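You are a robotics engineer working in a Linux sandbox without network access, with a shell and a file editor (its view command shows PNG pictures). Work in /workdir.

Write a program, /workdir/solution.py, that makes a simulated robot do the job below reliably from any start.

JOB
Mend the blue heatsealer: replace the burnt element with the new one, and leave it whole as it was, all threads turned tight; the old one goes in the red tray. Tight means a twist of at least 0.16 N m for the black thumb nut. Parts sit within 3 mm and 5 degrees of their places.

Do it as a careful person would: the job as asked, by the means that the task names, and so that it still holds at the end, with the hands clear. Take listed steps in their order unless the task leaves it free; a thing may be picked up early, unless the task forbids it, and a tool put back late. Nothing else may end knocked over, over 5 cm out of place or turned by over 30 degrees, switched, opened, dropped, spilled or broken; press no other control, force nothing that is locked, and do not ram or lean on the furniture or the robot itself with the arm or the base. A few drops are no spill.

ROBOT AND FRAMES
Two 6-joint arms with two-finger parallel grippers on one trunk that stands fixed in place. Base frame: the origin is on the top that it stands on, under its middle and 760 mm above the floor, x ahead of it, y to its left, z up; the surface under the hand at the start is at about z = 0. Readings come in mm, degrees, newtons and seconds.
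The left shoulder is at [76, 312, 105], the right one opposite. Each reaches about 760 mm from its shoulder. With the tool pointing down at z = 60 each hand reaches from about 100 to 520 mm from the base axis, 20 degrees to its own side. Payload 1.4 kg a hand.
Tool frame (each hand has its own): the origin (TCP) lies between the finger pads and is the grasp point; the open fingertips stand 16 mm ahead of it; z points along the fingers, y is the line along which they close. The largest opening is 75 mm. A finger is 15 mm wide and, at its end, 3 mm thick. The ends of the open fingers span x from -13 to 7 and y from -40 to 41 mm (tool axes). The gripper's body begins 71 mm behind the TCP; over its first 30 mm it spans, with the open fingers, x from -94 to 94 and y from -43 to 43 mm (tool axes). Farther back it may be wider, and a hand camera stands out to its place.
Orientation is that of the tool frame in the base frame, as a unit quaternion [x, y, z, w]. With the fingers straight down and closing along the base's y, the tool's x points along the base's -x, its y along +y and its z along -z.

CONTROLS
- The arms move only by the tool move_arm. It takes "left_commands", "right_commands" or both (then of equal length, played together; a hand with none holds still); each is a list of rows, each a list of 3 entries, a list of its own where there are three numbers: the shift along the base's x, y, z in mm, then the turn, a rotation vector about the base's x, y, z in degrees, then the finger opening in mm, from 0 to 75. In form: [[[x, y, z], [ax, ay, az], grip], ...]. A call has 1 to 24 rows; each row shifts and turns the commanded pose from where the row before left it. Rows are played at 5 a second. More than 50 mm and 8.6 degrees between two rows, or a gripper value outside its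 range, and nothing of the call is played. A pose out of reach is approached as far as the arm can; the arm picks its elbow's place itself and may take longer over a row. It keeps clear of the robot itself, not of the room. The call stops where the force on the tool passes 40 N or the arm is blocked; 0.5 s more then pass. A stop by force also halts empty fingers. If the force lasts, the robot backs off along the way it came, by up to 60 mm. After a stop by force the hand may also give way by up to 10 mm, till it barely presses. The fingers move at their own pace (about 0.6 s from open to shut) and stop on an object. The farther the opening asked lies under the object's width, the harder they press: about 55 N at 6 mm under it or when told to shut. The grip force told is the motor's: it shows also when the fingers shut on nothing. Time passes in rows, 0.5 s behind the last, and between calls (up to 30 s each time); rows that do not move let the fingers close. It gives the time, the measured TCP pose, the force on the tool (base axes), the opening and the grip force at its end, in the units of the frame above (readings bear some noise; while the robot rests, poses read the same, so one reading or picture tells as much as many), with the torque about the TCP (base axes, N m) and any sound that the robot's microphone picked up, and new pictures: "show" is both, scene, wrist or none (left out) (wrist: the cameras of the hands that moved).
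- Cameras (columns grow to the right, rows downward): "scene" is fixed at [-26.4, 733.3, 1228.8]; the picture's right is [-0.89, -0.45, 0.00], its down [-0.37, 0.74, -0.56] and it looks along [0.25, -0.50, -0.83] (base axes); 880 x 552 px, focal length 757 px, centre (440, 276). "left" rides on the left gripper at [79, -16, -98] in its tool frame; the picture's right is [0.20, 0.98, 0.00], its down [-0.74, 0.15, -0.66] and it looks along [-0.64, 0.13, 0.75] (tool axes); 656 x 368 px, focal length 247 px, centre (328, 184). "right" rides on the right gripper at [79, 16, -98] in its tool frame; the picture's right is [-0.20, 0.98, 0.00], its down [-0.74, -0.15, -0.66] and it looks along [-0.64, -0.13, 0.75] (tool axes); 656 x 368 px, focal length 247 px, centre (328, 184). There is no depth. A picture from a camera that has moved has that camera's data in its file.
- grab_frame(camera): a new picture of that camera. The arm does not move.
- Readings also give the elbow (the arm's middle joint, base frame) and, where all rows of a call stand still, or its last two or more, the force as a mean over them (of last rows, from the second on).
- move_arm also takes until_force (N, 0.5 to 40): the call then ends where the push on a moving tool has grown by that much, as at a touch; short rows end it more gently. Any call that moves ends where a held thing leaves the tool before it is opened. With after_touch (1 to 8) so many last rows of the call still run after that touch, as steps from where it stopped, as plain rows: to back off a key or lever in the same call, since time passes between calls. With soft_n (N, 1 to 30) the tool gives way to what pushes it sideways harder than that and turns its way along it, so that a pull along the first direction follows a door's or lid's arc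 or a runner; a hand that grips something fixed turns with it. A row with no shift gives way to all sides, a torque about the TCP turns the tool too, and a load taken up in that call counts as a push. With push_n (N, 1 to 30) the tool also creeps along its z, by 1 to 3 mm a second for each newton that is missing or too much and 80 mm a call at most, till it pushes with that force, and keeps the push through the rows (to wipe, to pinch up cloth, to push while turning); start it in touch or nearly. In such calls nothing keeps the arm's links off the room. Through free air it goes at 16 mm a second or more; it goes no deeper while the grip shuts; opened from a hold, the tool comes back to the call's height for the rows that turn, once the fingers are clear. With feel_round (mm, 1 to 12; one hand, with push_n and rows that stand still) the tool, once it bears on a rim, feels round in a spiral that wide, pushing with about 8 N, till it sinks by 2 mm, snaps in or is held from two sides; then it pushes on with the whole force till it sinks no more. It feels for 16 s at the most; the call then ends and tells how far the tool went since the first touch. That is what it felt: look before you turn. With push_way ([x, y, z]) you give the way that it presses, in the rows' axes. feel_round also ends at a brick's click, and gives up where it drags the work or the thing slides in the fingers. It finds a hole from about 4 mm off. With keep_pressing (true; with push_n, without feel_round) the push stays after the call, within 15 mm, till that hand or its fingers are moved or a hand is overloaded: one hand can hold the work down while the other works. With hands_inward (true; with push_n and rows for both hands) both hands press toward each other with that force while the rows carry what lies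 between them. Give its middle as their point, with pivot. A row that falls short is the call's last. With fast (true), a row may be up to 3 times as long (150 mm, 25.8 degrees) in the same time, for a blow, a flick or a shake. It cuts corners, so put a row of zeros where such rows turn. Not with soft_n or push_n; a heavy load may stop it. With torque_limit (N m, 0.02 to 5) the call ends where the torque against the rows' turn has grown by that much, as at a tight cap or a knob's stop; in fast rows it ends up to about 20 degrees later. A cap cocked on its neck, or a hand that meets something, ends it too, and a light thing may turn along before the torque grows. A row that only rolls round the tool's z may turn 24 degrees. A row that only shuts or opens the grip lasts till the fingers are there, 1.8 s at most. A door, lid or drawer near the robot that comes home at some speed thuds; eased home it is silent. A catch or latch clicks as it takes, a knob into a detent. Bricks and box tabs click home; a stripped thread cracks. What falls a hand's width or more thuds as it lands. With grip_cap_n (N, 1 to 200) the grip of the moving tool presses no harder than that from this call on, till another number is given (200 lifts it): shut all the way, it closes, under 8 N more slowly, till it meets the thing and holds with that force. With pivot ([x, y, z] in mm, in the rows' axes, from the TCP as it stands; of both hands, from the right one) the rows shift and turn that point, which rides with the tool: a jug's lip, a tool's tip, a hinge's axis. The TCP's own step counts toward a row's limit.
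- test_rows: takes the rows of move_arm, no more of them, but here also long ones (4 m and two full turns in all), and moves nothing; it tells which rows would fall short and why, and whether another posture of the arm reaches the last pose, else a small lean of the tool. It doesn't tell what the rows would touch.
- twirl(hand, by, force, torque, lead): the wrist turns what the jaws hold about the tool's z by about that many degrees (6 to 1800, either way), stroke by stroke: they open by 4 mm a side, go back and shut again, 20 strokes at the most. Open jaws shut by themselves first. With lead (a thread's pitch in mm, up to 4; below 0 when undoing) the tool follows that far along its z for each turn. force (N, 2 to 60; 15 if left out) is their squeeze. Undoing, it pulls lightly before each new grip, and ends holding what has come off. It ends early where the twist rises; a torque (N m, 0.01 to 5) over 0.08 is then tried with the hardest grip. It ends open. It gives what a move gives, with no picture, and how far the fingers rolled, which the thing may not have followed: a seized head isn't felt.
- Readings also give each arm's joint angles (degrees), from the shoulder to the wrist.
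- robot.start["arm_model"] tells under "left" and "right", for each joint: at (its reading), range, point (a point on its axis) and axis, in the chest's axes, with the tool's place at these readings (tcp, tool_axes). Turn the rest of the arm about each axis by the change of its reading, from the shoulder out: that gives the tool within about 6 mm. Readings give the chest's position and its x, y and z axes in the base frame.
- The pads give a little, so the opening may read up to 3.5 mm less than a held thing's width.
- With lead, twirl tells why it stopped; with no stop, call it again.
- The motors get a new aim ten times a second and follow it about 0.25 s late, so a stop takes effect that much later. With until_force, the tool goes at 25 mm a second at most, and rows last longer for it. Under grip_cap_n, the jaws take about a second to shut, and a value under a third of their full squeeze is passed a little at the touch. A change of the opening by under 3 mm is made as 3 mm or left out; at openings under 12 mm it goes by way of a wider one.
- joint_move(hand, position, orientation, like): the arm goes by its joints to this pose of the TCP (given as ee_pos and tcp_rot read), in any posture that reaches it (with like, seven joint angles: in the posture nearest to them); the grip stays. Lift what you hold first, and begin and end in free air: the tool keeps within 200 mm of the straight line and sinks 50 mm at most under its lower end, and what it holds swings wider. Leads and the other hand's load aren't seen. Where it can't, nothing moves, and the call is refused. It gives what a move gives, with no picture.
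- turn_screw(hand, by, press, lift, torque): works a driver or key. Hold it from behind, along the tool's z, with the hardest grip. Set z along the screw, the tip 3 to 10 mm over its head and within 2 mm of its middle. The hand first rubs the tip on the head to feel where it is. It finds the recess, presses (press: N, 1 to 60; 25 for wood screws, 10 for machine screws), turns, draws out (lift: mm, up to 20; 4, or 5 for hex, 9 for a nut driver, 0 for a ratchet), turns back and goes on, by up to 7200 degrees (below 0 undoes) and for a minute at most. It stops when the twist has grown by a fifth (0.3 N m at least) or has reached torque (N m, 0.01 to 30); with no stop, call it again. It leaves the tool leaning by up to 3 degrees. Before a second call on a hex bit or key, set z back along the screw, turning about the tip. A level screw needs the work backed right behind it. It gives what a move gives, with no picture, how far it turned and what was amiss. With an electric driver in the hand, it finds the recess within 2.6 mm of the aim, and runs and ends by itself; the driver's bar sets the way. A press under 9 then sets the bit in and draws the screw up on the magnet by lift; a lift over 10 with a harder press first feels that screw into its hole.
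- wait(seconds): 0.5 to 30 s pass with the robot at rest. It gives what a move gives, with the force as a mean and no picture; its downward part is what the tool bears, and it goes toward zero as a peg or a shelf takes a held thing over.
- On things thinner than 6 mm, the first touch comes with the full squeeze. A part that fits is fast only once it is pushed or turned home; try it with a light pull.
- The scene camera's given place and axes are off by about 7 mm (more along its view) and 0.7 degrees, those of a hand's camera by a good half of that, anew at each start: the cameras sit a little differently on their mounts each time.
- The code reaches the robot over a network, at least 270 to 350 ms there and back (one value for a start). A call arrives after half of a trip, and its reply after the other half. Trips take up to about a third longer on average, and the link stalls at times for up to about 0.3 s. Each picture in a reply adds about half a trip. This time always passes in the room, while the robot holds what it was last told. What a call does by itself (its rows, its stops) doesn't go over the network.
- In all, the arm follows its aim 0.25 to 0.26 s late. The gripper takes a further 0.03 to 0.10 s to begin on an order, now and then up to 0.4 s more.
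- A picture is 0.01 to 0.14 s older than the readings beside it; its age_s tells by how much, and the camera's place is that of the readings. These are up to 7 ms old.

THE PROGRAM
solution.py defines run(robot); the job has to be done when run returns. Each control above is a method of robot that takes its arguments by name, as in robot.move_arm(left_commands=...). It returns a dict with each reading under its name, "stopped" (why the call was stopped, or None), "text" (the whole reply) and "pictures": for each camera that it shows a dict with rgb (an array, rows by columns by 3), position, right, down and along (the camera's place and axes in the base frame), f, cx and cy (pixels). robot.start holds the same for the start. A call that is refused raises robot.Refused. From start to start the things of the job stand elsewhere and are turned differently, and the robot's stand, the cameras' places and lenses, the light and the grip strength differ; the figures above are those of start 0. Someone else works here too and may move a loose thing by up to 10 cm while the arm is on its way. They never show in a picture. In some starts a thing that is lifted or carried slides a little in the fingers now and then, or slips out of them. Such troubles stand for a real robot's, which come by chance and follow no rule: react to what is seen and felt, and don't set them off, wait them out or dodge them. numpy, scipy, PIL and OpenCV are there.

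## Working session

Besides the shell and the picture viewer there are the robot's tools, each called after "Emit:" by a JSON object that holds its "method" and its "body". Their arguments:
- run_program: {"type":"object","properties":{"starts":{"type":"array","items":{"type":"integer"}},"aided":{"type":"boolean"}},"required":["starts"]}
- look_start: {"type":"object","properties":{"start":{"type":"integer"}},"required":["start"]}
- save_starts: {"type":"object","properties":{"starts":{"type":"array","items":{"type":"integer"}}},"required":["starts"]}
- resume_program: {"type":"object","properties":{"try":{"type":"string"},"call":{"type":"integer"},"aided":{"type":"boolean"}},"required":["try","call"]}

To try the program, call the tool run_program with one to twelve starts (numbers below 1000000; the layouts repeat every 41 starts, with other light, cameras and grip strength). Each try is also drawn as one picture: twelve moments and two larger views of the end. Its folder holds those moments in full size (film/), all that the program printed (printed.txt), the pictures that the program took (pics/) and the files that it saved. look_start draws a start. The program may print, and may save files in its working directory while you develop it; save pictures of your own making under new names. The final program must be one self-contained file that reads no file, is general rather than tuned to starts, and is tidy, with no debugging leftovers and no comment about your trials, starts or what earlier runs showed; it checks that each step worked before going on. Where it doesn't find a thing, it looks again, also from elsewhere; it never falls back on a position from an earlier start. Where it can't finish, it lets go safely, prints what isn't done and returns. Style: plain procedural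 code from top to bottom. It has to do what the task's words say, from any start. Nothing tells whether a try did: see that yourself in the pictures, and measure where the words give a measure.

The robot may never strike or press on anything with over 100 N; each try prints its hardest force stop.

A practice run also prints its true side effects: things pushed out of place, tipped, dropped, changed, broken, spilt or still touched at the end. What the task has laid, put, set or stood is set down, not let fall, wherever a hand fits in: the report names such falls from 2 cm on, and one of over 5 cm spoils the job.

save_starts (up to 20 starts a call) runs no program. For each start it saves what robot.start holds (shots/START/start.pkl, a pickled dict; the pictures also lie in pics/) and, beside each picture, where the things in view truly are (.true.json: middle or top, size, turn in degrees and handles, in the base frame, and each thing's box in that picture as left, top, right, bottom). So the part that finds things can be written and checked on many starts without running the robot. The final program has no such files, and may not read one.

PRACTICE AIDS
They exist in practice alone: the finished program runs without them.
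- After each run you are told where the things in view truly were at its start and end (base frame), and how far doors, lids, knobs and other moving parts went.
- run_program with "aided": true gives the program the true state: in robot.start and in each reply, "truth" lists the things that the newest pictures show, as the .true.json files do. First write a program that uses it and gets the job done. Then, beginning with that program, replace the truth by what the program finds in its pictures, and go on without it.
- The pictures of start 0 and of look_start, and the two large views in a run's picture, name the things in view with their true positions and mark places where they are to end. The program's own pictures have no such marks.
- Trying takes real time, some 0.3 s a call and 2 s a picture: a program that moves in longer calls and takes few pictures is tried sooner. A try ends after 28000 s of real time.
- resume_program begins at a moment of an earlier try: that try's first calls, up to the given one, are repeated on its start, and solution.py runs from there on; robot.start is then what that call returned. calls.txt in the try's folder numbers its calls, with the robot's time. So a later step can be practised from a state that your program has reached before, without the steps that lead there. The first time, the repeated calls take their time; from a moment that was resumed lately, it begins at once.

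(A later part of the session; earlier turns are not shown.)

```bash
cd /workdir && cat src/f_handle.py
```

```text
# ---------------------------------------------------------------- finding, taking and setting down

HOVER, GAPE, PINCH, PAD_HEIGHT, DRAG = 35.0, 16.0, 12.0, 5.0, 45.0
PITCHES = (10, 22, -5, 32, -20, -35, 45)
PARKING = {"frame": (95, 168), "cover": (40, 100), "burnt element": (-170, 95), "new element": (-170, 95),
           "end nut": (-190, 10), "hinge nut": (185, 95)}


def go_to_see(arm, point, turn=0):
    """Bring the camera to where it sees the point from afar. Tells whether it could."""
    for swerve, pitch, far in product((0, 20, -20), (20, 32, 8, -5), (280, 230, 340)):
        T = hand_pose(ORIGIN, bearing(arm, point) + turn + swerve, pitch)
        T[:3, 3] = point - apply(T @ arm["mount"], far * unit(np.array([0, -0.38, 1])))
        if usable(arm, [T], 75, least=(40, 35)):
            travel(arm, T, grip=arm["grip"] if arm["held"] else 75)
            return True
    return False


def look_again(arm, name, turn):
    """Whether views from other sides bear out a find."""
    for other in sorted((turn - 40, turn + 40), key=abs):
        first = world["poses"][name]
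        if go_to_see(arm, first[:3, 3], other) and search_part(sight(arm), name, 50, first[:3, 3]):
            if np.linalg.norm((world["poses"][name] - first)[:3, 3]) < (15 if name in NUTS else 25):
                return True
    refute(name)
    return False


def find(arm, name):
    """Look for a thing where it was last, from several sides, and then all over the table."""
    near = world["near"][name][:3, 3] * (1, 1, 0)
    spots = sorted(grid((220, 340, 460), range(-420, 421, 120), [0]), key=lambda spot: np.linalg.norm(spot - near))
    for count, (point, turn) in enumerate([(near, turn) for turn in (0, 50, -50)] + [(spot, 0) for spot in spots]):
        if count > 2 and name in SEATS:
            world["fallen"].add(name)
        if go_to_see(arm, point, turn) and search_part(sight(arm), name, 200, point) and look_again(arm, name, turn):
            return
    raise Trouble("the %s is nowhere to be seen" % name)


def resting_pose(name):
    T = world["poses"][name]
    side = underside(name, T[2, :3])
    return level(T @ side) @ inv(side) if tilt_of(T @ side) < (12 if name in NUTS else 2.5) else T


def width_of(name, grip):
    """The part's width between the fingers."""
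    if name in NUTS or tilt_of(grip) > 120:
        return GRIPS[name][0]
    return np.abs(grip[:3, 1].round()) @ (SHAPES[name]["high"] - SHAPES[name]["low"])


def nut_grips(arm, T):
    """For a toppled nut, those grips come first that need the least lean to set it upright."""
    if 20 < tilt_of(T) < 160:
        headings = np.degrees(np.arctan2(T[1, 2], T[0, 2])) + np.array([0, 180])
    else:
        headings = bearing(arm, T[:3, 3]) + sorted(range(-100, 101, 20), key=abs)
    choices = []
    for roll, pitch, heading in product((0, 12, -12, 24, -24), PITCHES, headings):
        x, y, _ = rot(EZ * heading)[:, 1] @ T[:3, :3]
        turn = flat(0, 0, 0, np.degrees(np.arctan2(-x, y)))
        pads = flat(*apply(T @ turn, (1.5, 0, 11.5)) + 0.2 * abs(roll) * EZ, heading) @ pose(ORIGIN, rot(EX * roll))
        choices.append((turn, inv(T @ turn) @ pads @ hand_pose(ORIGIN, 0, pitch) @ pose(-12 * EZ)))
    return choices if tilt_of(T) < 20 else sorted(choices, key=lambda one: one[1][2, 2] + 2 * abs(one[1][2, 1]))


def grip_choices(arm, name):
    """Pairs of a turn that leaves the part looking the same and the tool's pose on it, the best first."""
    width, height, along = GRIPS[name]
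    T = resting_pose(name)
    if name in NUTS:
        return nut_grips(arm, T)
    if name in WIDE and abs(T[2, 1]) > 0.7:
        return []
    ahead, roll = bearing(arm, T[:3, 3]) - yaw_of(T), np.degrees(8 / (width + GAPE))
    leans = [np.eye(4)] + [twist(np.array([0, 0, 3.3, s * roll, 0, 0]), PAD_HEIGHT * EZ)
                           for s in (-1, 1) if not (name == "cover" and upside_down(name, T))]
    turns = [flat(0, 0, 0, turn) for turn in sorted((0, 180), key=lambda turn: abs(wrap(turn - ahead)))]
    return [(turn, underside(name, (T @ turn)[2, :3]) @ lean @ hand_pose((x, 0, height), 0, pitch))
            for places in ((along, -25), (0, -60, 30))
            for lean, x, pitch, turn in product(leans, places, (20, 10, 30, 0), turns)]


def squared(grip):
    """The grip once the shutting fingers have rolled the part square to themselves."""
    roll = wrap(np.degrees(np.arctan2(grip[2, 1], grip[1, 1])), 90)
    return twist(np.r_[ORIGIN, -roll * EX], PAD_HEIGHT * EZ) @ grip


def can_grip(arm, name, T, grip):
    tool = T @ grip
    skip = [name] + ["rest"] * (name == "new element") + ["frame"] * bool(name in NUTS and tool[2, 3] > DECK)
    return usable(arm, [tool, raised(tool, HOVER)], width_of(name, grip) + GAPE, skip)


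def in_sight(arm, name, tool):
    """Whether the camera sees the part past the sealer while the hand hovers over this grip."""
    form, eye = SHAPES[name], (raised(tool, HOVER) @ arm["mount"])[:3, 3]
    top = form["skin"][form["skin"][:, 2] == form["high"][2]]
    return hidden(apply(world["poses"][name], top), eye, items(["sealer"])).mean() < 0.25


def can_fit(arm, name, seat, grip):
    return tilt_of(grip) > 143 and can_grip(arm, name, seat, grip)


def choose_grip(arm, name, goal):
    """The tool's pose on the part, one that also serves at the goal if it can be. None without room."""
    T, choices = resting_pose(name), []
    for turn, grip in grip_choices(arm, name):
        if in_sight(arm, name, T @ turn @ grip) and can_grip(arm, name, T @ turn, grip):
            serves = goal is None or can_fit(arm, name, goal, squared(grip))
            choices.insert(0 if serves else len(choices), (turn, grip))
            if serves:
                break
    if not choices:
        return None
    turn, grip = choices[0]
    note(name, world["poses"][name] @ turn)
    return grip


def confirm(view, name):
    """Measure the part in a close view; where it is gone, search the view for it."""
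    if check_part(view, name) or check_part(view, name, 3):
        return True
    refute(name)
    search_part(view, name, 130)
    return False


def dragging_plan(arm, name):
    """The tool's poses that draw a long part sideways, into the open, with the shut fingertips. None without room."""
    T = world["poses"][name]
    skin = apply(T, SHAPES[name]["skin"])
    plumb = skin[skin[:, 2] > skin[:, 2].max() - 6].mean(0) - np.outer(np.arange(-5, 150), EZ)
    tip = np.maximum(plumb[np.argmax(room_at(plumb, all_but(name)) < 2)] - 5 * EZ, (-999, -999, 1))
    side = unit(np.cross(EZ, T[:3, 0]))
    way = max((side, -side), key=lambda way: min(free_round(name, pose(DRAG * way) @ T), 30) - way @ T[:3, 2])
    for roll, pitch, turn in product((15, 25, 0, 35), (10, 25), (0, 180)):
        tool = pose(tip, rot(roll * np.cross(EZ, way))) @ hand_pose(ORIGIN, yaw_of(T) + turn, pitch) @ pose(-16 * EZ)
        tools = [raised(tool, HOVER), tool, pose(DRAG * way) @ tool]
        if usable(arm, tools, 1, [name], (-3, 6)):
            return tools
    return None


def drag_clear(arm, name):
    """Drag a fallen part off its edge, or away from what keeps the fingers from getting round it."""
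    tools = name in world["fallen"] and name not in NUTS and dragging_plan(arm, name)
    if not tools:
        refute(name)
        raise Trouble("the %s hand cannot get at the %s" % (arm["hand"], name))
    travel(arm, tools[0], grip=GAPE)
    tools = confirm(sight(arm), name) and dragging_plan(arm, name)
    if tools:
        go(arm, *tools, pace=6, free=False, grip=0)
        rise(arm, HOVER)
        note(name, tools[2] @ inv(tools[1]) @ world["poses"][name])
        forget(name)


def approach(arm, name, goal=None):
    """Bring the open hand over the part and measure it. Gives the tool's pose on the part."""
    for _ in range(6):
        if name not in world["poses"]:
            find(arm, name)
        grip = choose_grip(arm, name, goal)
        if grip is None:
            drag_clear(arm, name)
            continue
        before = resting_pose(name)
        travel(arm, raised(before @ grip, HOVER), grip=width_of(name, grip) + GAPE)
        view = sight(arm)
        if name in world["fallen"] and name not in NUTS:
            tell_side(view, name)
        if confirm(view, name) and np.abs(gap(resting_pose(name), before)).max() < 5:
            world["refuted"].clear()
            return grip
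    raise Trouble("the %s cannot be made out" % name)


def take(arm, name, grip):
    """Take the part that the hand hovers over, and lift it a little."""
    width = width_of(name, grip)
    go(arm, raised(resting_pose(name) @ grip, 13))
    if not confirm(sight(arm), name):
        raise Trouble("the %s is not where it was" % name)
    T = resting_pose(name)
    base = T @ underside(name, T[2, :3])
    on_table = tilt_of(base) < 1 and base[2, 3] < 9 and free_round(name, T) > 6
    tool = raised(T, -max(base[2, 3], 0) * on_table) @ grip
    go(arm, raised(tool, 1), pace=5)
    settle(arm, tool, 0.8, 0.9, apply(inv(grip), [[-60, 0, 0], [60, 0, 0]] if name not in NUTS else [ORIGIN]), 10)
    set_grip(arm, max(width - PINCH, 0))
    if not width - 4 < arm["opening"] < width + 3:
        arm["barred"] += [arm["q"]] * (name in world["fallen"])
        raise Trouble("the fingers missed the %s" % name)
    hold(arm, name, inv(squared(grip)))
    go(arm, raised(tool, 21 if seated(name) else 8), pace=4, free=False)
    sight(arm)


def hold(arm, name, lie):
    if name in world["fitted"]:
        world["fitted"].remove(name)
    world["fallen"].discard(name)
    arm.update(held=name, hold=lie, width=width_of(name, inv(lie)))


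def rolled(tool):
    return abs(tool[2, 1]) > 0.55


def release(arm):
    """Open the fingers, rise, and see that the part lies where it was let go. A rolled hand backs out sideways."""
    name, arm["held"] = arm["held"], None
    if tilt_of(world["poses"][name]) > 8:
        world["fallen"].add(name)
    tool = true_pose(arm)
    set_grip(arm, arm["width"] + GAPE / (1 + rolled(tool)))
    if rolled(tool):
        go(arm, pose(2 * EZ - 55 * tool[2, 1] * tool[:3, 1] * (1, 1, 0)) @ tool, pace=6, free=False)
    rise(arm, HOVER)
    if not confirm(sight(arm), name):
        raise Trouble("the %s did not stay where it was put" % name)


def free_round(name, T):
    return room_at(apply(T, SHAPES[name]["skin"]), [name, "table"]).min()


def landing(arm):
    """The held part, as upright as the hand can lean it, where it or a fingertip meets a ground at height zero."""
    name, grip = arm["held"], inv(arm["hold"])
    R = underside(name, -grip[:3, 2])[:3, :3].T
    x, _, z = R @ grip[:3, 2]
    pitch = np.degrees(np.arctan2(x, -z))
    R = rot(EY * (pitch - np.clip(pitch, min(PITCHES), max(PITCHES)))) @ R
    if name == "new element":
        R = rot(EX * 48 * np.round(R[1, 2])) @ R
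    tips = apply(grip, [(x, s * (arm["width"] / 2 + 3), z) for x, z in ((-6, 13), (5, 15)) for s in (-1, 1)])
    return pose(-EZ * (np.r_[SHAPES[name]["skin"], tips] @ R[2]).min(), R)


def can_let_go(arm, goal, skip=(), least=6):
    tools = [raised(goal, up) @ inv(arm["hold"]) for up in (0, HOVER)]
    return usable(arm, tools, arm["width"] + GAPE, skip, (-10 if rolled(tools[0]) else -2, least))


def parking_place(arm, last=None):
    """A free place on the table for the held part, roomy if it can be; the last one if that will do."""
    name, sealer, lie = arm["held"], world["poses"]["sealer"], landing(arm)
    if last is not None and free_round(name, last) > 7 and can_let_go(arm, raised(last, 2)):
        x, y, _ = (last @ inv(arm["hold"]))[:3, 1]
        return flat(*last[:2, 3], 0, np.degrees(np.arctan2(-x, y))) @ lie
    for room, far, step, swerves in ((20, 300, 10, [0]), (10, 480, 5, [0, 15, -15])):
        for shift in sorted(grid(range(-far, 301, 15), range(-90, 151, step), [0]), key=np.linalg.norm):
            T = sealer @ flat(*PARKING[name] + shift[:2])
            ahead = bearing(arm, T[:3, 3]) - yaw_of(T) + np.array([0, -30, 30, -60, 60])
            turns = ahead if name in NUTS else swerves + [-90] * bool(T[1, 3] < arm["foot"][1])
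            for goal in (T @ flat(0, 0, 0, turn) @ lie for turn in turns):
                if free_round(name, goal) > room and can_let_go(arm, goal, least=1 + room / 2):
                    if not upside_down(name, goal) or turning_plan(name, goal, room / 5):
                        return goal
    raise Trouble("there is no free place for the %s" % name)


def place_in_tray(arm, _=None):
    for x, turn in product((0, 12, -12), (0, 180)):
        goal = world["poses"]["tray"] @ flat(x, 0, TRAY_FLOOR, turn) @ landing(arm)
        if can_let_go(arm, goal, ["leaflet"]):
            return goal
    raise Trouble("the tray is out of reach")


def set_down(arm, choose_place):
    """Carry the held part to its place, see that the place is still there and free, and set it down."""
    goal = choose_place(arm)
    for _ in range(4):
        carry(arm, goal)
        view = sight(arm)
        if choose_place is place_in_tray and not search_part(view, "tray", 150):
            forget("tray")
            raise Trouble("the tray is not where it was")
        keep_track(view)
        last, goal = goal, choose_place(arm, goal)
        if np.abs(gap(goal, last)).max() < 8:
            go(arm, raised(goal, 4) @ inv(arm["hold"]), pace=6)
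            go(arm, raised(goal, -3) @ inv(arm["hold"]), pace=3, free=False)
            return release(arm)
    raise Trouble("the place for the %s keeps changing" % arm["held"])


# ---------------------------------------------------------------- turning a long part over
# The hand grips the far end and swings the part until it hangs past the vertical. Then it comes
# down backward, so that the free end drags on the table and the part swivels in the fingers.

TURN_STUB, TURN_PAST, TURN_DRAG = 11.0, 108.0, 0.8
TURN_ANGLES = np.r_[0:TURN_PAST:12, TURN_PAST:181:6]


def upside_down(name, T):
    return name not in NUTS and tilt_of(T) > 135


def turning_places(name, back):
    """The pads' places, along the part and above the table, at each of its angles; it ends so far back."""
    far = SHAPES[name]["high"][0] - TURN_STUB
    length, late = 2 * far + TURN_STUB, np.maximum(TURN_ANGLES, TURN_PAST)
    along = length * (1 + np.cos(np.radians(late))) + TURN_DRAG * (180 - late) - far - back
    along += (far - along[0]) * np.maximum(1 - TURN_ANGLES / TURN_PAST, 0)
    heights = length * np.sin(np.radians(TURN_ANGLES)) + np.interp(TURN_ANGLES, (0, 12, 80, TURN_PAST), (8, 17, 14, 8))
    return np.c_[along, 0 * along, heights]


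def turning_plan(name, T, spare=0):
    """The arm and its tool's poses that turn over the part at pose T, and where that ends. None without room."""
    for arm, turn, back in product(world["arms"].values(), (0, 180), (0, 28, 56)):
        base = level(T @ underside(name, -EZ)) @ flat(0, 0, 0, turn)
        room = min(free_round(name, base @ flat(x - back, 0)) for x in (0, 55))
        if room < 5 + spare or abs(wrap(yaw_of(base) - bearing(arm, T[:3, 3]))) > 110:
            continue
        for late, first in product((168, 138), (-20, -16, -25, -12, -30, -7)):
            top = first + TURN_PAST
            pitches = np.interp(TURN_ANGLES, (0, TURN_PAST, 120, late), (first, top, top, 25))
            tools = [base @ hand_pose(place, 0, pitch) @ pose(-8.5 * EZ)
                     for place, pitch in zip(turning_places(name, back), pitches)]
            checked = [raised(tools[0], HOVER), tools[10], raised(tools[-1], HOVER)] + tools
            if usable(arm, checked, width_of(name, np.eye(4)) + GAPE, [name, "other arm"], (-3, 8 + spare)):
                return arm, tools, base @ flat(-back, 0)
    return None


def swivel(arm, tools):
    """Go through the poses of a turn, with a light grip from where the free end is on the table."""
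    down = np.searchsorted(TURN_ANGLES, 121)
    go(arm, *tools[1:down], pace=8, free=False)
    try:
        send(arm, [arm["command"]] * 3, grip_cap_n=10)
        go(arm, *tools[down:], pace=8, free=False)
    finally:
        send(arm, [arm["command"]], arm["grip"], grip_cap_n=200)


def turn_over(name):
    """Turn a part that lies upside down on the table right side up. Tells whether that was done."""
    T = resting_pose(name)
    found = upside_down(name, T) and tilt_of(T) > 177 and T[2, 3] < 18 and turning_plan(name, T)
    if not found:
        return False
    arm, tools, base = found
    grip = inv(T) @ tools[0]
    employ(arm)
    travel(arm, raised(tools[0], HOVER), grip=width_of(name, grip) + GAPE)
    sight(arm)
    take(arm, name, grip)
    swivel(arm, tools)
    arm["hold"] = inv(tools[-1]) @ base
    note(name, base)
    world["fallen"].add(name)
    release(arm)
    return True


# ---------------------------------------------------------------- fitting a part
# A long part goes on with its near end first. For each part: how far its ends are from its middle,
# the height over its seat at which it meets its pins or studs, and the height at which it rests.

ENTRIES = {"new element": (PIN_X, 12.0, 0.0), "burnt element": (PIN_X, 12.0, 0.0), "cover": (84.0, 7.5, 0.0),
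           "frame": (STUD_X, 15.5, 0.0), "end nut": (1.0, 12.5, 4.8), "hinge nut": (1.0, 12.5, 4.8)}
TRIALS = ((0, 0), (0, 0), (0, 0.9), (0, -0.9), (1, 0), (-1, 0), (0, 1.8), (0, -1.8))


def ends_off(name, T):
    """How far the near and the far end of a part at pose T are from their seats."""
    ends = np.outer((-1, 1), EX) * ENTRIES[name][0]
    local = apply(inv(seat_of(name)) @ T, ends)
    return local[np.argsort(local[:, 0])] - ends


def seated(name):
    """Whether the part is at its seat; a nut may be anywhere up its stud."""
    T = world["poses"][name]
    off = np.abs(ends_off(name, T))
    if name in NUTS:
        return np.linalg.norm(off.mean(0)[:2]) < 3 and off[:, 2].mean() < 8 and tilt_of(T) < 12
    return off[:, :2].max() < 2.3 and off[:, 2].max() < 2 and tilt_of(T) < 4


def over_seat(name, seat, near, far):
    """The pose with the part's ends at these offsets from their seats."""
    near, far = np.array(near, float), np.array(far, float)
    slope = np.degrees((far - near) / (2 * ENTRIES[name][0])) * (name not in NUTS)
    return seat @ pose((near + far) / 2, rot((0, -slope[2], slope[1])))


def creep(arm, T, within, rounds):
    """Bring the held part to pose T, minding its ends."""
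    ends = apply(arm["hold"], np.outer((-1, 1), EX) * ENTRIES[arm["held"]][0])
    return settle(arm, T @ inv(arm["hold"]), within, 0.9, ends, rounds)


def sink(arm, seat, start, end):
    """Lower the held part's ends from one pair of heights to another. Where one catches, lift it and try beside."""
    name, drift = arm["held"], np.zeros(3)
    entering = 0 if start[0] > end[0] else 1

    def off():
        return ends_off(name, true_pose(arm) @ arm["hold"])

    def target(heights):
        return over_seat(name, seat, aim * (entering == 0) + EZ * heights[0], aim + EZ * heights[1])

    for count, shift in enumerate(TRIALS):
        aim = np.append(shift, 0) - drift
        if count:
            creep(arm, target(np.add(start, 0.5)), 0.5, 10)
        for heights in np.linspace(start, end, 2 + int(np.subtract(start, end).max() / 2.5))[1:]:
            creep(arm, target(heights), 0.9, 3)
        sight(arm)
        if (off()[:, 2] < np.add(end, (2.2, 5))).all():
            return True
        landed = off() - ends_off(name, target(end))
        drift = (drift + np.clip(landed[entering], -1.5, 1.5) * (1, 1, 0)) / 2
    return False


def ease_in(arm, seat):
    """Put the held part on its pins or studs and lower it until it rests."""
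    name = arm["held"]
    _, entry, bottom = ENTRIES[name]
    lean = 0 if name in NUTS else 7
    stages = [(entry + 1.5, entry + 1.5 + lean), (entry - 5.5, entry - 5.5 + lean), (entry - 5.5, entry - 5.5), (bottom, bottom)]
    for _ in range(2):
        go(arm, over_seat(name, seat, EZ * (entry + 6), EZ * (entry + 6 + lean)) @ inv(arm["hold"]), pace=5, free=False)
        for within in (1.0, 0.45):
            sight(arm)
            creep(arm, over_seat(name, seat, EZ * stages[0][0], EZ * stages[0][1]), within, 14)
        if all(sink(arm, seat, start, end) for start, end in zip(stages, stages[1:]) if start != end):
            return
    raise Trouble("the %s does not go on" % name)
```

```bash
cd /workdir && cat src/g_nut.py src/h_job.py; cat dev.py; cat lib.py; cat ed.py
```

```text
# ---------------------------------------------------------------- turning the nuts

NUT_PITCH, NUT_OPEN, NUT_SHUT = 10.0, 34.0, 14.0
THREAD_LEAD, THREAD_TURNS, TIGHT_READING = 0.8, 6.0, 0.34


def nut_hand(base, heading):
    """The hand's pose round a nut whose underside is at base."""
    return hand_pose(base + EZ * GRIPS["end nut"][1], heading, NUT_PITCH)


def stroke_span(arm, base):
    """The widest span of headings through which the hand can turn a nut, up to half a turn."""
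    headings = bearing(arm, base) + np.arange(-110, 111, 10)
    spans, run = [], []
    for heading in headings:
        roomy = usable(arm, [raised(nut_hand(base, heading), up) for up in (5, 32)], NUT_OPEN, SEATS, (3, 11))
        run = run + [heading] if roomy else []
        spans += [(run[-19:][0], heading)] if run else []
    low, high = max(spans, key=lambda span: span[1] - span[0] - abs(sum(span) / 2 - headings[11]) / 100, default=(0, 0))
    if high - low < 40:
        raise Trouble("the %s hand has no room to turn the nut" % arm["hand"])
    return low, high


def swing(arm, base, start, end, grip, step=20.0, hop=0.0, **options):
    """Set the grip, then swing the hand about the nut's axis from one heading to the other."""
    headings = np.linspace(start, end, int(np.ceil(abs(end - start) / step)) + 1)[1:-1]
    fast = step > 8
    if fast:
        headings = np.r_[headings, end - np.sign(end - start) * min(5, abs(end - start) / 2)]
    tools = [nut_hand(base + hop * EZ, heading) for heading in headings] + [nut_hand(base, end)]
    commands = lead(arm, [arm["q"]] + [reach(arm, T) for T in tools], arm["command"], 45, 25 if fast else 8.2)
    return send(arm, [arm["command"]] * int(grip != arm["grip"]) + commands, grip, fast=fast, **options)


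def go_round_nut(arm, name, clockwise):
    """Bring the open fingers round a nut on its stud, ready for a stroke. Gives the span of the strokes."""
    base = seat_of(name)[:3, 3]
    low, high = stroke_span(arm, base)
    headings = [(low + high) / 2] + ([low, high] if clockwise else [high, low])
    above = base + 27 * EZ
    travel(arm, nut_hand(above + 15 * EZ, headings[0]), grip=NUT_OPEN)
    if not confirm(sight(arm), name) or not seated(name):
        raise Trouble("the %s is not on its stud" % name)
    for start, end in zip(headings, headings[1:]):
        swing(arm, above, start, end, NUT_OPEN, 12)
        sight(arm)
    go(arm, nut_hand(base + EZ * THREAD_LEAD * world["turns"].get(name, 0), headings[-1]), pace=12)
    sight(arm)
    if name in world["fitted"]:
        world["fitted"].remove(name)
    return low, high


def grip_nut(arm, name, base, heading):
    settle(arm, nut_hand(base, heading), 1.6, 1.5)
    note(name, flat(*base))


def check_nut_grip(arm, name):
    if abs(arm["opening"] - GRIPS[name][0]) > 3:
        raise Trouble("the fingers lost the %s" % name)


def undo_nut(arm, name):
    """Unscrew a nut until a light pull lifts it, and hold it above its stud."""
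    low, high = go_round_nut(arm, name, clockwise=False)
    for _ in range(int(10 * 360 / (high - low))):
        turns = world["turns"].get(name, 0)
        base = seat_of(name)[:3, 3] + EZ * THREAD_LEAD * min(turns, THREAD_TURNS)
        grip_nut(arm, name, base, low)
        swing(arm, base, low, high, NUT_SHUT)
        check_nut_grip(arm, name)
        world["turns"][name] = turns = turns + (high - low) / 360
        if turns > THREAD_TURNS:
            before = true_pose(arm)[2, 3]
            go(arm, raised(nut_hand(base, high), 6.5), free=False)
            if true_pose(arm)[2, 3] > before + 3:
                world["turns"][name] = THREAD_TURNS
                hold(arm, name, inv(nut_hand(ORIGIN, 0)))
                go(arm, raised(nut_hand(base, high), 18), pace=8)
                return sight(arm)
            go(arm, nut_hand(base, high), free=False)
        swing(arm, base + 0.5 * EZ, high, low, NUT_OPEN, hop=5)
    raise Trouble("the %s does not come off" % name)


def do_up_nut(arm, name):
    """Screw a nut down in long strokes until it resists, then in short steps until it is tight."""
    low, high = go_round_nut(arm, name, clockwise=True)
    seat, heading, turned, careful, torques = seat_of(name)[:3, 3], high, 0.0, 0, [0.0]
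    while np.mean(torques[-2:]) < TIGHT_READING:
        if turned > THREAD_TURNS + 3:
            world["jammed"].add(name)
            raise Trouble("the %s does not get tight" % name)
        turns = world["turns"][name]
        base = seat + EZ * THREAD_LEAD * turns
        if heading < low + 4:
            swing(arm, base + 0.5 * EZ, heading, high, NUT_OPEN, hop=5)
            heading, torques = high, [0.0]
        if arm["grip"] == NUT_OPEN:
            grip_nut(arm, name, base, heading)
        base = base - EZ * (3 if turned < 1.5 else 1)
        if careful:
            end = heading - 4
            swing(arm, base, heading, end, NUT_SHUT, 4)
            torques.append(abs(arm["torque"][2]))
            careful = max(careful - 1, int(torques[-1] > 0.13))
        elif swing(arm, base, heading, low, NUT_SHUT, 20 if turns > 1 else 7, torque_limit=0.2)["stopped"]:
            end, careful = heading + wrap(yaw_of(true_pose(arm)) + 180 - heading), 8
        else:
            end, careful = low, 8 * int(abs(arm["torque"][2]) > 0.15)
        check_nut_grip(arm, name)
        turned, world["turns"][name] = turned + (heading - end) / 360, max(turns - (heading - end) / 360, 0)
        heading = end
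    swing(arm, seat, heading, heading + 3, NUT_SHUT, 4)
    set_grip(arm, NUT_OPEN)
    go(arm, nut_hand(seat + 27 * EZ, heading + 3), pace=12)
    found = fit_part(sight(arm), name, flat(*seat + 2 * EZ), [0.6, 0.6, 3, 0.5, 0.5, 1], items(all_but(name)), tries=2)
    if found["share"] < 0.55 or found["pose"][2, 3] > seat[2] + 2.5:
        world["jammed"].add(name)
        raise Trouble("the %s has stuck before it was down" % name)
    note(name, flat(*seat))
    world["fitted"].append(name)
    return np.mean(torques[-2:])


# ---------------------------------------------------------------- the job

def get_bearings(arm):
    """Find how the camera sits on the hand, and learn the arm's error from several views of the sealer."""
    seen, side = 0, 1 if arm["hand"] == "right" else -1
    for turn, x in ((0, -40), (-35, 0), (35, -60), (0, 60), (-60, -100), (60, 0)):
        if seen < 3 and go_to_see(arm, apply(world["poses"]["sealer"], [side * x, 0, DECK]), side * turn):
            if not arm["seen"]:
                mount, share = fit_mount(arm["hand"], snapshot(arm), arm["opening"])
                if share < 0.55:
                    continue
                arm["mount"] = mount
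            seen += sight(arm)["sealer"]
    if seen < 2:
        raise Trouble("the %s hand does not see the sealer" % arm["hand"])


def scene_view():
    """The scene camera's first picture, with the arms masked out."""
    picture = world["robot"].start["pictures"]["scene"]
    axes = Rotation.from_matrix(np.array([picture["right"], picture["down"], picture["along"]]).T)
    view = make_view(picture, pose(picture["position"], axes.as_matrix()))
    mask = view["mask"].astype(np.uint8)
    for arm in world["arms"].values():
        (centres,), radii = arm_balls(arm, arm["q"][None], arm["opening"])
        sizes = radii * view["f"] / np.linalg.norm(centres - picture["position"], axis=1)
        for spot, size in zip(project(view, centres), sizes):
            cv2.circle(mask, spot.astype(int).tolist(), int(size), 1, -1)
    return dict(view, mask=mask > 0)


def find_sealer(arm):
    """Look for the sealer in the scene picture and, failing that, with the hand's camera."""
    middle = np.array([380.0, 0, 0])
    T = search_sealer(scene_view(), middle, 280)
    for turn, y in product((0, 25, -25), (-60, 20)):
        if T is None and go_to_see(arm, middle + (0, y, DECK), turn):
            T = search_sealer(look(arm), middle, 200)
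    if T is None:
        raise Trouble("the sealer is nowhere to be seen")
    place_sealer(T)


def survey(arm, _):
    if "sealer" not in world["poses"]:
        find_sealer(arm)
    get_bearings(arm)
    for name in ("new element", "tray"):
        if name not in world["poses"]:
            world["near"][name] = flat(*arm["foot"][:2] + (260, 130))
            find(arm, name)
    T = world["poses"]["new element"]
    if T[2, 3] > REST_TOP / 2:
        world["fixtures"].append(("rest", flat(*T[:2, 3], 0, yaw_of(T)), box(100, 13, 0, REST_TOP)))


def lift_off(arm, name):
    """Take a part from the sealer, or from wherever it has got to."""
    if name in NUTS and name in world["poses"] and seated(name):
        return undo_nut(arm, name)
    grip = approach(arm, name)
    if name in NUTS and seated(name):
        return undo_nut(arm, name)
    take(arm, name, grip)


def take_off(arm, name):
    if not arm["seen"]:
        get_bearings(arm)
    if name not in world["poses"]:
        approach(arm, name)
    T = world["poses"][name]
    if T[2, 3] > 4 or tilt_of(T) > 5 or free_round(name, T) < 15:
        lift_off(arm, name)
        set_down(arm, parking_place)


def in_tray(name):
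    ends = apply(inv(world["poses"]["tray"]) @ world["poses"][name], SHAPES[name]["skin"])
    return (np.abs(ends[:, :2]) < (122, 39)).all() and ends[:, 2].max() < 22


def discard(arm, name):
    if "tray" not in world["poses"]:
        find(arm, "tray")
    lift_off(arm, name)
    set_down(arm, place_in_tray)
    search_part(sight(arm), "tray", 50)
    if not in_tray(name):
        raise Trouble("the %s is not in the tray" % name)


def put_on(arm, name):
    seat = seat_of(name)
    if name in NUTS:
        seat = flat(*seat[:3, 3], np.mean(stroke_span(arm, seat[:3, 3])))
    if name == "cover":
        element = inv(seat) @ world["poses"]["new element"]
        seat = seat @ flat(0, element[1, 3], 0, yaw_of(element))
    grip = approach(arm, name, seat)
    if turn_over(name):
        employ(arm)
        grip = approach(arm, name, seat)
    if not seated(name):
        take(arm, name, grip)
        if not can_fit(arm, name, seat, inv(arm["hold"])):
            raise Trouble("the %s has to be gripped anew" % name)
        carry(arm, raised(seat, ENTRIES[name][1] + 6))
        ease_in(arm, seat)
        release(arm)
        if not seated(name):
            raise Trouble("the %s does not sit right" % name)
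    if name not in NUTS:
        T = world["poses"][name]
        note(name, flat(*T[:2, 3], seat[2, 3], yaw_of(T)))
        world["fitted"].append(name)


def screw_on(arm, name):
    if name in world["jammed"]:
        take_off(arm, name)
        world["jammed"].remove(name)
    put_on(arm, name)
    print("the %s is tight at a reading of %.2f N m" % (name, do_up_nut(arm, name)))


def let_go(arm):
    """Lower the held part on to whatever is under it and open the fingers."""
    name, drops = arm["held"], np.arange(400.0)
    points = apply(true_pose(arm) @ arm["hold"], SHAPES[name]["skin"])
    room = room_at(points - drops[:, None, None] * EZ, [name]).min(1)
    go(arm, raised(true_pose(arm), -drops[np.argmax(room < min(room[0], 0) - 0.5)]), pace=5, free=False)
    world["fallen"].add(name)
    release(arm)


def withdraw(arm):
    """Set down what the hand holds, open it and lift it clear."""
    if arm["held"]:
        try:
            return set_down(arm, parking_place)
        except Trouble as trouble:
            print("trouble:", trouble)
    if arm["held"]:
        let_go(arm)
    elif room_at(true_pose(arm)[None, :3, 3])[0] < 45:
        set_grip(arm, max(min(arm["opening"] + 10, 75), arm["grip"]))
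        rise(arm, 30)


def rest(arm, _=None):
    heading = 55 if arm["hand"] == "left" else -25
    travel(arm, hand_pose(arm["foot"] * (1, 1, 0) + rot(EZ * heading) @ (260, 0, 150), heading, 10))


def employ(arm):
    """Take the other hand out of the way."""
    if world["busy"] not in (None, arm["hand"]):
        rest(world["arms"][world["busy"]])
    world["busy"] = arm["hand"]


def persist(step, arm, name):
    """Do a step, and begin it anew when it goes wrong. Tells whether it was done."""
    for attempt in range(8):
        try:
            if attempt:
                withdraw(world["arms"][world["busy"] or arm["hand"]])
            employ(arm)
            step(arm, name)
            arm["barred"].clear()
            return True
        except (Trouble, world["robot"].Refused) as trouble:
            print("trouble:", trouble)
    return False


def give_up(arm):
    for step in (withdraw, withdraw, rest):
        try:
            step(arm)
        except (Trouble, world["robot"].Refused) as trouble:
            print("trouble:", trouble)


STEPS = (("find the sealer, the new element and the tray", survey, "right", None),
         ("take the end nut off", take_off, "right", "end nut"),
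         ("take the hinge nut off", take_off, "left", "hinge nut"),
         ("take the frame off", take_off, "right", "frame"),
         ("take the cover off", take_off, "right", "cover"),
         ("put the burnt element in the tray", discard, "right", "burnt element"),
         ("fit the new element", put_on, "right", "new element"),
         ("fit the cover", put_on, "right", "cover"),
         ("fit the frame", put_on, "right", "frame"),
         ("screw the end nut on", screw_on, "right", "end nut"),
         ("screw the hinge nut on", screw_on, "left", "hinge nut"),
         ("take the hands away", rest, "left", None))


def run(robot):
    set_up(robot)
    for index, (_, step, hand, name) in enumerate(STEPS):
        if not persist(step, world["arms"][hand], name):
            give_up(world["arms"][world["busy"]])
            print("not done:", "; ".join(words for words, *_ in STEPS[index:]))
            return
    print("the sealer is mended")


# ======== development only
import pickle, time, os, traceback, warnings
warnings.simplefilter('ignore',UserWarning)
np.set_printoptions(suppress=True, precision=2, linewidth=170)
DEV={'n':0,'calls':0,'last':{'time':0},'log':open('log.txt','w',buffering=1),'truth':{}}
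CAP=1700
_print=print
def LOG(*a): _print('[%d|%.0f]'%(DEV['calls'],DEV['last'].get('time',0)),*a,file=DEV['log'])
def print(*a): LOG('##',*a);_print('[%d]'%DEV['calls'],*a)
TN={'frame':'clamp frame','cover':'brown element cover','burnt element':'burnt element','new element':'element','end nut':'black thumb nut','hinge nut':'black thumb nut','tray':'red tray','sealer':'blue heatsealer'}
def xt(name): return [(t['centre'],t['yaw'],t.get('tilt')) for t in DEV['last'].get('truth',[]) if t['name']==TN[name]]
def rel(T): g=inv(world['poses']['sealer'])@T;return '(%.1f %.1f %.1f|%.1f %.1f %.1f)'%(*g[:3,3],*Rotation.from_matrix(g[:3,:3]).as_euler('xyz',degrees=True))
_look=look
def look(arm):
    v=_look(arm);DEV['n']+=1;v['n']=DEV['n']
    os.makedirs('looks',exist_ok=True)
    pickle.dump(dict(png=cv2.imencode('.png',v['rgb'])[1],pose=v['pose'],f=v['f'],hand=arm['hand'],mount=arm['mount'],opening=arm['opening'],q=arm['q'],play=arm['play'],read=chain(arm,arm['q'])[0],
       poses=dict(world['poses']),near=dict(world['near']),fixtures=list(world['fixtures']),fallen=set(world['fallen']),fitted=list(world['fitted']),held=arm['held'],hold=arm['hold'],call=DEV['calls'],truth=DEV['last'].get('truth')),open('looks/%03d.pkl'%v['n'],'wb'))
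    for t in DEV['last'].get('truth',[]):
        if t['name'] in('red tray','blue heatsealer','element'):
            o=DEV['truth'].get(t['name'])
            if o is not None and np.abs(np.subtract(o,t['centre'])).max()>1.5 and arm['held']!='new element': LOG('   TRUTH moved',t['name'],o,t['centre'],t['yaw'])
            DEV['truth'][t['name']]=t['centre']
    return v
class Counter:
    def __init__(s,robot): s.r=robot;s.start=robot.start;s.Refused=robot.Refused
    def __getattr__(s,k):
        f=getattr(s.r,k)
        def g(*a,**kw):
            assert DEV['last'].get('time',0)<CAP,'time cap'
            DEV['calls']+=1;r=f(*a,**kw);DEV['last']=r
            x=[l for l in r['text'].split('\n') if not l.startswith(('left_','right_','time:','chest ','left joints','right joints')) and l.strip() and 'pictur' not in l]
            if x and k=='move_arm': LOG('   <%s>'%(' | '.join(x)[:300]))
            return r
        return g
def checkpoint(name):
    LOG('== checkpoint',name,'call',DEV['calls'],'look',DEV['n'])
    pickle.dump(({k:v for k,v in world.items() if k!='robot'},{k:DEV[k] for k in('n','calls')}),open('ck_%s.pkl'%name,'wb'))
def restore(robot,fn):
    w,d=pickle.load(open(fn,'rb'));world.clear();world.update(w,robot=robot);world.setdefault('jammed',set());[a.setdefault('barred',[]) for a in world['arms'].values()];DEV.update(d)
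def wrapf(name,after,before=None):
    f=globals()[name]
    def g(*a,**k):
        c=DEV['calls'];t=time.process_time();b=before(*a,**k) if before else None
        r=f(*a,**k);m=after(r,b,*a,**k)
        if m: LOG(m+(' {%d calls}'%(DEV['calls']-c) if DEV['calls']>c else '')+(' {%.0fs cpu}'%(time.process_time()-t) if time.process_time()-t>3 else ''))
        return r
    globals()[name]=g
wrapf('match_sealer',lambda r,b,view,tool,spread:'  look %d sealer sp %.1f %s %.2f n%d'%(view.get('n',0),spread[:3].max(),r['twist'].round(1),r['share'],r['count']))
wrapf('search_sealer',lambda r,b,*a:'  search_sealer %s'%(None if r is None else (r[:3,3].round(),round(yaw_of(r),1)),))
wrapf('fit_part',lambda r,b,*a,**k:DEV.update(fp=r))
_fm=fit_mount
def fp(): return '%.2f n%d'%(DEV['fp']['share'],DEV['fp']['count'])
wrapf('sight_held',lambda r,b,arm,view:'    held %s %s %s slid %s %s'%(arm['held'],fp(),rel(world['poses'][arm['held']]),gap(inv(b)@arm['hold'],np.eye(4)).round(1),xt(arm['held'])),lambda arm,view:arm['hold'])
wrapf('check_part',lambda r,b,view,name,*a:'    check %s %s %s %s %s'%(name,r,fp(),rel(DEV['fp']['pose']),xt(name)))
wrapf('search_part',lambda r,b,view,name,*a:'    SEARCH %s %s %s'%(name,rel(world['poses'][name]) if r else None,xt(name)))
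wrapf('plan',lambda r,b,arm,goal:'  plan %d'%len(r) if len(r)>1 else None)
wrapf('carry',lambda r,b,arm,goal:'  carried to %s at %s'%(rel(goal),rel(true_pose(arm)@arm['hold'])))
wrapf('drag_clear',lambda r,b,arm,name:'  DRAGGED %s %s %s'%(name,rel(world['near'][name]),xt(name)))
wrapf('choose_grip',lambda r,b,arm,name,goal:'  no grip' if r is None else '  grip %s x %.0f pitch %.0f at %s'%(name,r[0,3],180-tilt_of(r),rel(world['poses'][name])))
wrapf('take',lambda r,b,arm,name,grip:'  took %s opening %.1f'%(name,arm['opening']))
wrapf('creep',lambda r,b,arm,T,*a:'      creep %s want %s got %s F %s'%(r,ends_off(arm['held'],T).round(1).ravel(),ends_off(arm['held'],true_pose(arm)@arm['hold']).round(1).ravel(),arm['force']))
wrapf('sink',lambda r,b,arm,seat,s,e:'  sink %s %s'%(e,r))
wrapf('stroke_span',lambda r,b,*a:'  span %.0f %.0f'%r)
wrapf('swing',lambda r,b,arm,base,s,e,grip,*a,**k:'      swing %.0f>%.0f %s %s F %s M %.2f o %.1f'%(s,e,'shut' if grip<20 else 'open',gap(true_pose(arm),nut_hand(base,e))[[0,1,2,5]].round(1),arm['force'],arm['torque'][2],arm['opening']))
wrapf('fit_mount',lambda r,b,hand,p,o:'  mount %s %s %.2f / start %s'%(hand,gap(r[0],mount_pose(hand,np.zeros(6))).round(1),r[1],(lambda m:(gap(m[0],mount_pose(hand,np.zeros(6))).round(1),round(m[1],2)))(_fm(hand,world['robot'].start['pictures'][hand],75))))
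JL=open('joints.txt','w',buffering=1)
wrapf('send',lambda r,b,arm,c,*a,**k:_print(DEV['calls'],int(arm['hand']=='left'),len(c),int(bool(arm['held'])),*np.r_[b,arm['command'],arm['q'],arm['sag'],arm['force']].round(3),file=JL),lambda arm,*a,**k:arm['q'])
def topple(arm,name,tilts):
    global landing,PITCHES
    keep=landing,PITCHES
    def landing(arm):
        T=pose(ORIGIN,rot(EY*tilt));return raised(T,-apply(T,SHAPES[name]['skin'])[:,2].min())
    PITCHES=(45,)
    for tilt in tilts:
        LOG('INJECT topple',tilt)
        for _ in range(3):
            try: lift_off(arm,name);break
            except Trouble as e: LOG('inject:',e)
        try: set_down(arm,parking_place)
        except Trouble as e: LOG('inject:',e)
    landing,PITCHES=keep
    forget(name);world['fallen'].add(name);LOG('INJECT done',xt(name))
_persist=persist
def persist(step,arm,name):
    i=[k for k,s in enumerate(STEPS) if s[1] is step and s[3]==name][0]
    if i in INJECT:
        j=INJECT[i];step0,arm0,name0=step,arm,name;arm=world['arms'][j[0]]
        if world['busy']!=arm['hand']: rest(world['arms'][world['busy']]);world['busy']=arm['hand']
        j[1](arm);arm=arm0
    checkpoint(str(i));LOG('=====',STEPS[i][0]);return _persist(step,arm,name)
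_run=run
def run(robot):
    robot=Counter(robot)
    try:
        if RESUME:
            restore(robot,'/workdir/runs/%s/ck_%d.pkl'%RESUME)
        else: set_up(robot)
        for index,(_,step,hand,name) in enumerate(STEPS):
            if index<(RESUME[1] if RESUME else 0) or index>LAST: continue
            if not persist(step,world['arms'][hand],name): print('NOT DONE',index);break
        else: print('ALL DONE')
        checkpoint('end')
    except Exception: print(traceback.format_exc())
def sync(arm,name):
    take_readings(world['robot'].start);DEV['last']=world['robot'].start
    for a in world['arms'].values(): aim_here(a);a['grip']=a['opening']
    forget(name);world['fallen'].add(name)
wrapf('turn_over',lambda r,b,name:'  TURNED %s %s'%(r,rel(world['poses'][name])) if r else None)
wrapf('release',lambda r,b,arm:'  released')
def attempt(f,*a):
    try: return f(*a)
    except Trouble as e: LOG('inject:',e)
def flip(arm,name):
    global upside_down
    side=inv(underside(name,-EZ));plan0=turning_plan
    def fake(name,T,spare=0): return plan0(name,T@side,spare)
    if world['poses'][name][2,3]>5 or not fake(name,resting_pose(name)):
        keep=upside_down;upside_down=lambda *a:True;globals()['turning_plan']=fake
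        lift_off(arm,name);set_down(arm,parking_place)
        upside_down=keep;globals()['turning_plan']=plan0
    T=resting_pose(name);a,tools,base=fake(name,T)
    grip=inv(T)@tools[0];employ(a);travel(a,raised(tools[0],HOVER),grip=width_of(name,grip)+GAPE);sight(a);take(a,name,grip)
    attempt(swivel,a,tools);a['hold']=inv(tools[-1])@base@side;note(name,base@side);attempt(release if a['held'] else withdraw,a)
    forget(name);world['fallen'].add(name);LOG('INJECT done',a['hand'],xt(name))
def tip(arm,name,angle):
    global landing
    keep=landing
    def landing(arm):
        R=rot(EX*angle);return pose(-EZ*(SHAPES[name]['skin']@R[2]).min()+25*EZ,R)
    lift_off(arm,name);attempt(set_down,arm,parking_place);landing=keep;assert not arm["held"]
    forget(name);world['fallen'].add(name);LOG('INJECT done',xt(name))
wrapf('tell_side',lambda r,b,view,name:'    side %s %s'%(name,rel(world['poses'][name])))
def tips(arm,name,angles,want=90):
    for a in angles:
        tip(arm,name,a)
        attempt(find,arm,name)
        t=xt(name)
        LOG('INJECT got',t)
        if t and abs(t[0][2]-want)<10: break
    forget(name);world['fallen'].add(name)
def edge(arm,name,dy):
    T=world['poses'][name];lift_off(arm,name);T=world['fixtures'][0][1];goal=T@flat(0,dy,15)
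    if abs(wrap(yaw_of(goal)-yaw_of(world['poses'][name])))>90: goal=goal@flat(0,0,0,180)
    go(arm,raised(goal,10)@inv(arm['hold']));go(arm,goal@inv(arm['hold']),pace=4);attempt(release,arm)
    forget(name);world['fallen'].add(name);LOG('INJECT done',xt(name))
_drive=drive;DROPS=0
def drive(arm,stops,pace=35.0,free=True,**k):
    if DROPS and pace==16 and arm['held']:
        if 'rng' not in DEV:
            DEV['rng']=np.random.default_rng(int(world['robot'].start['pictures']['scene']['rgb'].sum())%100000)
            DEV['drops']=set(DEV['rng'].choice(np.arange(1,11),DROPS,replace=False).tolist());LOG('INJECT steps',DEV['drops'])
        if DEV.get('step') in DEV['drops']:
            DEV['drops'].remove(DEV['step'])
            n=max(1,int(DEV['rng'].uniform(0.05,1)*len(stops)));_drive(arm,stops[:n],pace,free)
            name,grip=arm['held'],arm['grip'];print('INJECT drop',name,'%d/%d'%(n,len(stops)),rel(world['poses'][name]))
            arm['held']=None;set_grip(arm,arm['width']+5);arm['held']=name;set_grip(arm,grip);set_grip(arm,grip)
            LOG('INJECT still held');return
    return _drive(arm,stops,pace,free,**k)
_persist2=persist
def persist(step,arm,name):
    DEV['step']=[k for k,s in enumerate(STEPS) if s[1] is step and s[3]==name][0]
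    return _persist2(step,arm,name)
import glob,pickle,json,os,sys
for _f in sorted(glob.glob('/workdir/src/*.py')): exec(compile(open(_f).read(),_f,'exec'))
np.set_printoptions(suppress=True, precision=2, linewidth=170)
from zoom import zoom,tile
def start(n): return pickle.load(open('/workdir/shots/%d/start.pkl'%n,'rb'))
def true_things(n): return json.load(open(glob.glob('/workdir/shots/%d/pics/*scene.true.json'%n)[0]))['things']
def sealer_of(n):
    c=[t for t in true_things(n) if t['name']=='blue heatsealer'][0]['centre'];return flat(c[0]+6,c[1]-116,0,90)
def cam_pose(p): return pose(p['position'],Rotation.from_matrix(np.array([p['right'],p['down'],p['along']]).T).as_matrix())
def load_look(fn):
    d=pickle.load(open(fn,'rb'));rgb=cv2.imdecode(d['png'],1)
    v=make_view(dict(rgb=rgb,f=d['f'],cx=328,cy=184),d['pose']);v['mask']=finger_mask(d['hand'],v,d['mount'],d['opening']);v['d']=d
    return v
def wire(img,view,T,lo,hi,s=1,col=(0,255,0),off=(0,0)):
    import itertools
    C=np.array(list(itertools.product(*zip(lo,hi))),float)
    for i in range(8):
        for j in range(i):
            if bin(i^j).count('1')==1:
                P=apply(T,np.linspace(C[i],C[j],12));ok=(P-view['pose'][:3,3])@view['pose'][:3,2]>10
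                u=((project(view,P[ok])+.5-off)*s*8).astype(np.int32)
                if len(u)>1: cv2.polylines(img,[u],False,col,1,cv2.LINE_AA,3)
def dots(img,view,items,others=(),s=1,off=(0,0)):
    for k,it in enumerate(items):
        P,n,_=visible_edges(view,[it],[i for i in items if i is not it]+list(others))
        for p in project(view,P): cv2.circle(img,tuple(((p+.5-off)*s).astype(int)),1,[(0,255,0),(0,0,255),(255,255,0),(255,0,255)][k%4],-1)
def big(view,s,box=None):
    im=view['rgb'][...,::-1]
    if box: im=im[box[1]:box[3],box[0]:box[2]]
    return cv2.resize(im,None,fx=s,fy=s,interpolation=cv2.INTER_CUBIC)
ALL=['sealer','burnt element','cover','frame','end nut','hinge nut']
def items_at(S,names=ALL): return [(SHAPES[n],S@SEATS.get(n,np.eye(4))) for n in names]
def load_ck(run,name):
    w,d=pickle.load(open(glob.glob('/workdir/runs/%s*'%run)[0]+'/ck_%s.pkl'%name,'rb'));world.clear();world.update(w);[a.setdefault('barred',[]) for a in world['arms'].values()];return world
def at_look(run,ck,n):
    load_ck(run,ck);v=load_look(glob.glob('/workdir/runs/%s*'%run)[0]+'/looks/%03d.pkl'%n);d=v['d']
    world.update(poses=dict(d['poses']),near=dict(d['near']),fixtures=list(d['fixtures']),fallen=set(d['fallen']),fitted=list(d['fitted']))
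    arm=world['arms'][d['hand']];arm.update(q=d['q'],play=d['play'],opening=d['opening'],held=d['held'],hold=d['hold']);return arm,v
def rel(T): g=inv(world['poses']['sealer'])@T;return '(%.1f %.1f %.1f|%.1f %.1f %.1f)'%(*g[:3,3],*Rotation.from_matrix(g[:3,:3]).as_euler('xyz',degrees=True))
import re
def sub(fn,a,b,count=1):
    fn='/workdir/'+(fn if fn in('dev.py','lib.py') else 'src/'+fn);s=open(fn).read()
    assert s.count(a)>=1,('missing',fn,a[:60])
    assert count!=1 or s.count(a)==1,('many',fn,a[:60])
    open(fn,'w').write(s.replace(a,b))
def setf(fn,name,text):
    """replace top-level function"""
    fn='/workdir/src/'+fn;s=open(fn).read()
    m=re.search(r'^def %s\(.*?(?=^\S|\Z)'%name,s[:],re.S|re.M) if False else None
    i=s.index('\ndef %s('%name)+1
    m=re.search(r'\n\n\n(?=\S)|\n*\Z',s[i:]);j=i+m.start()
    open(fn,'w').write(s[:i]+text.strip('\n')+s[j:] if text else s[:i]+s[i+m.end():])
```

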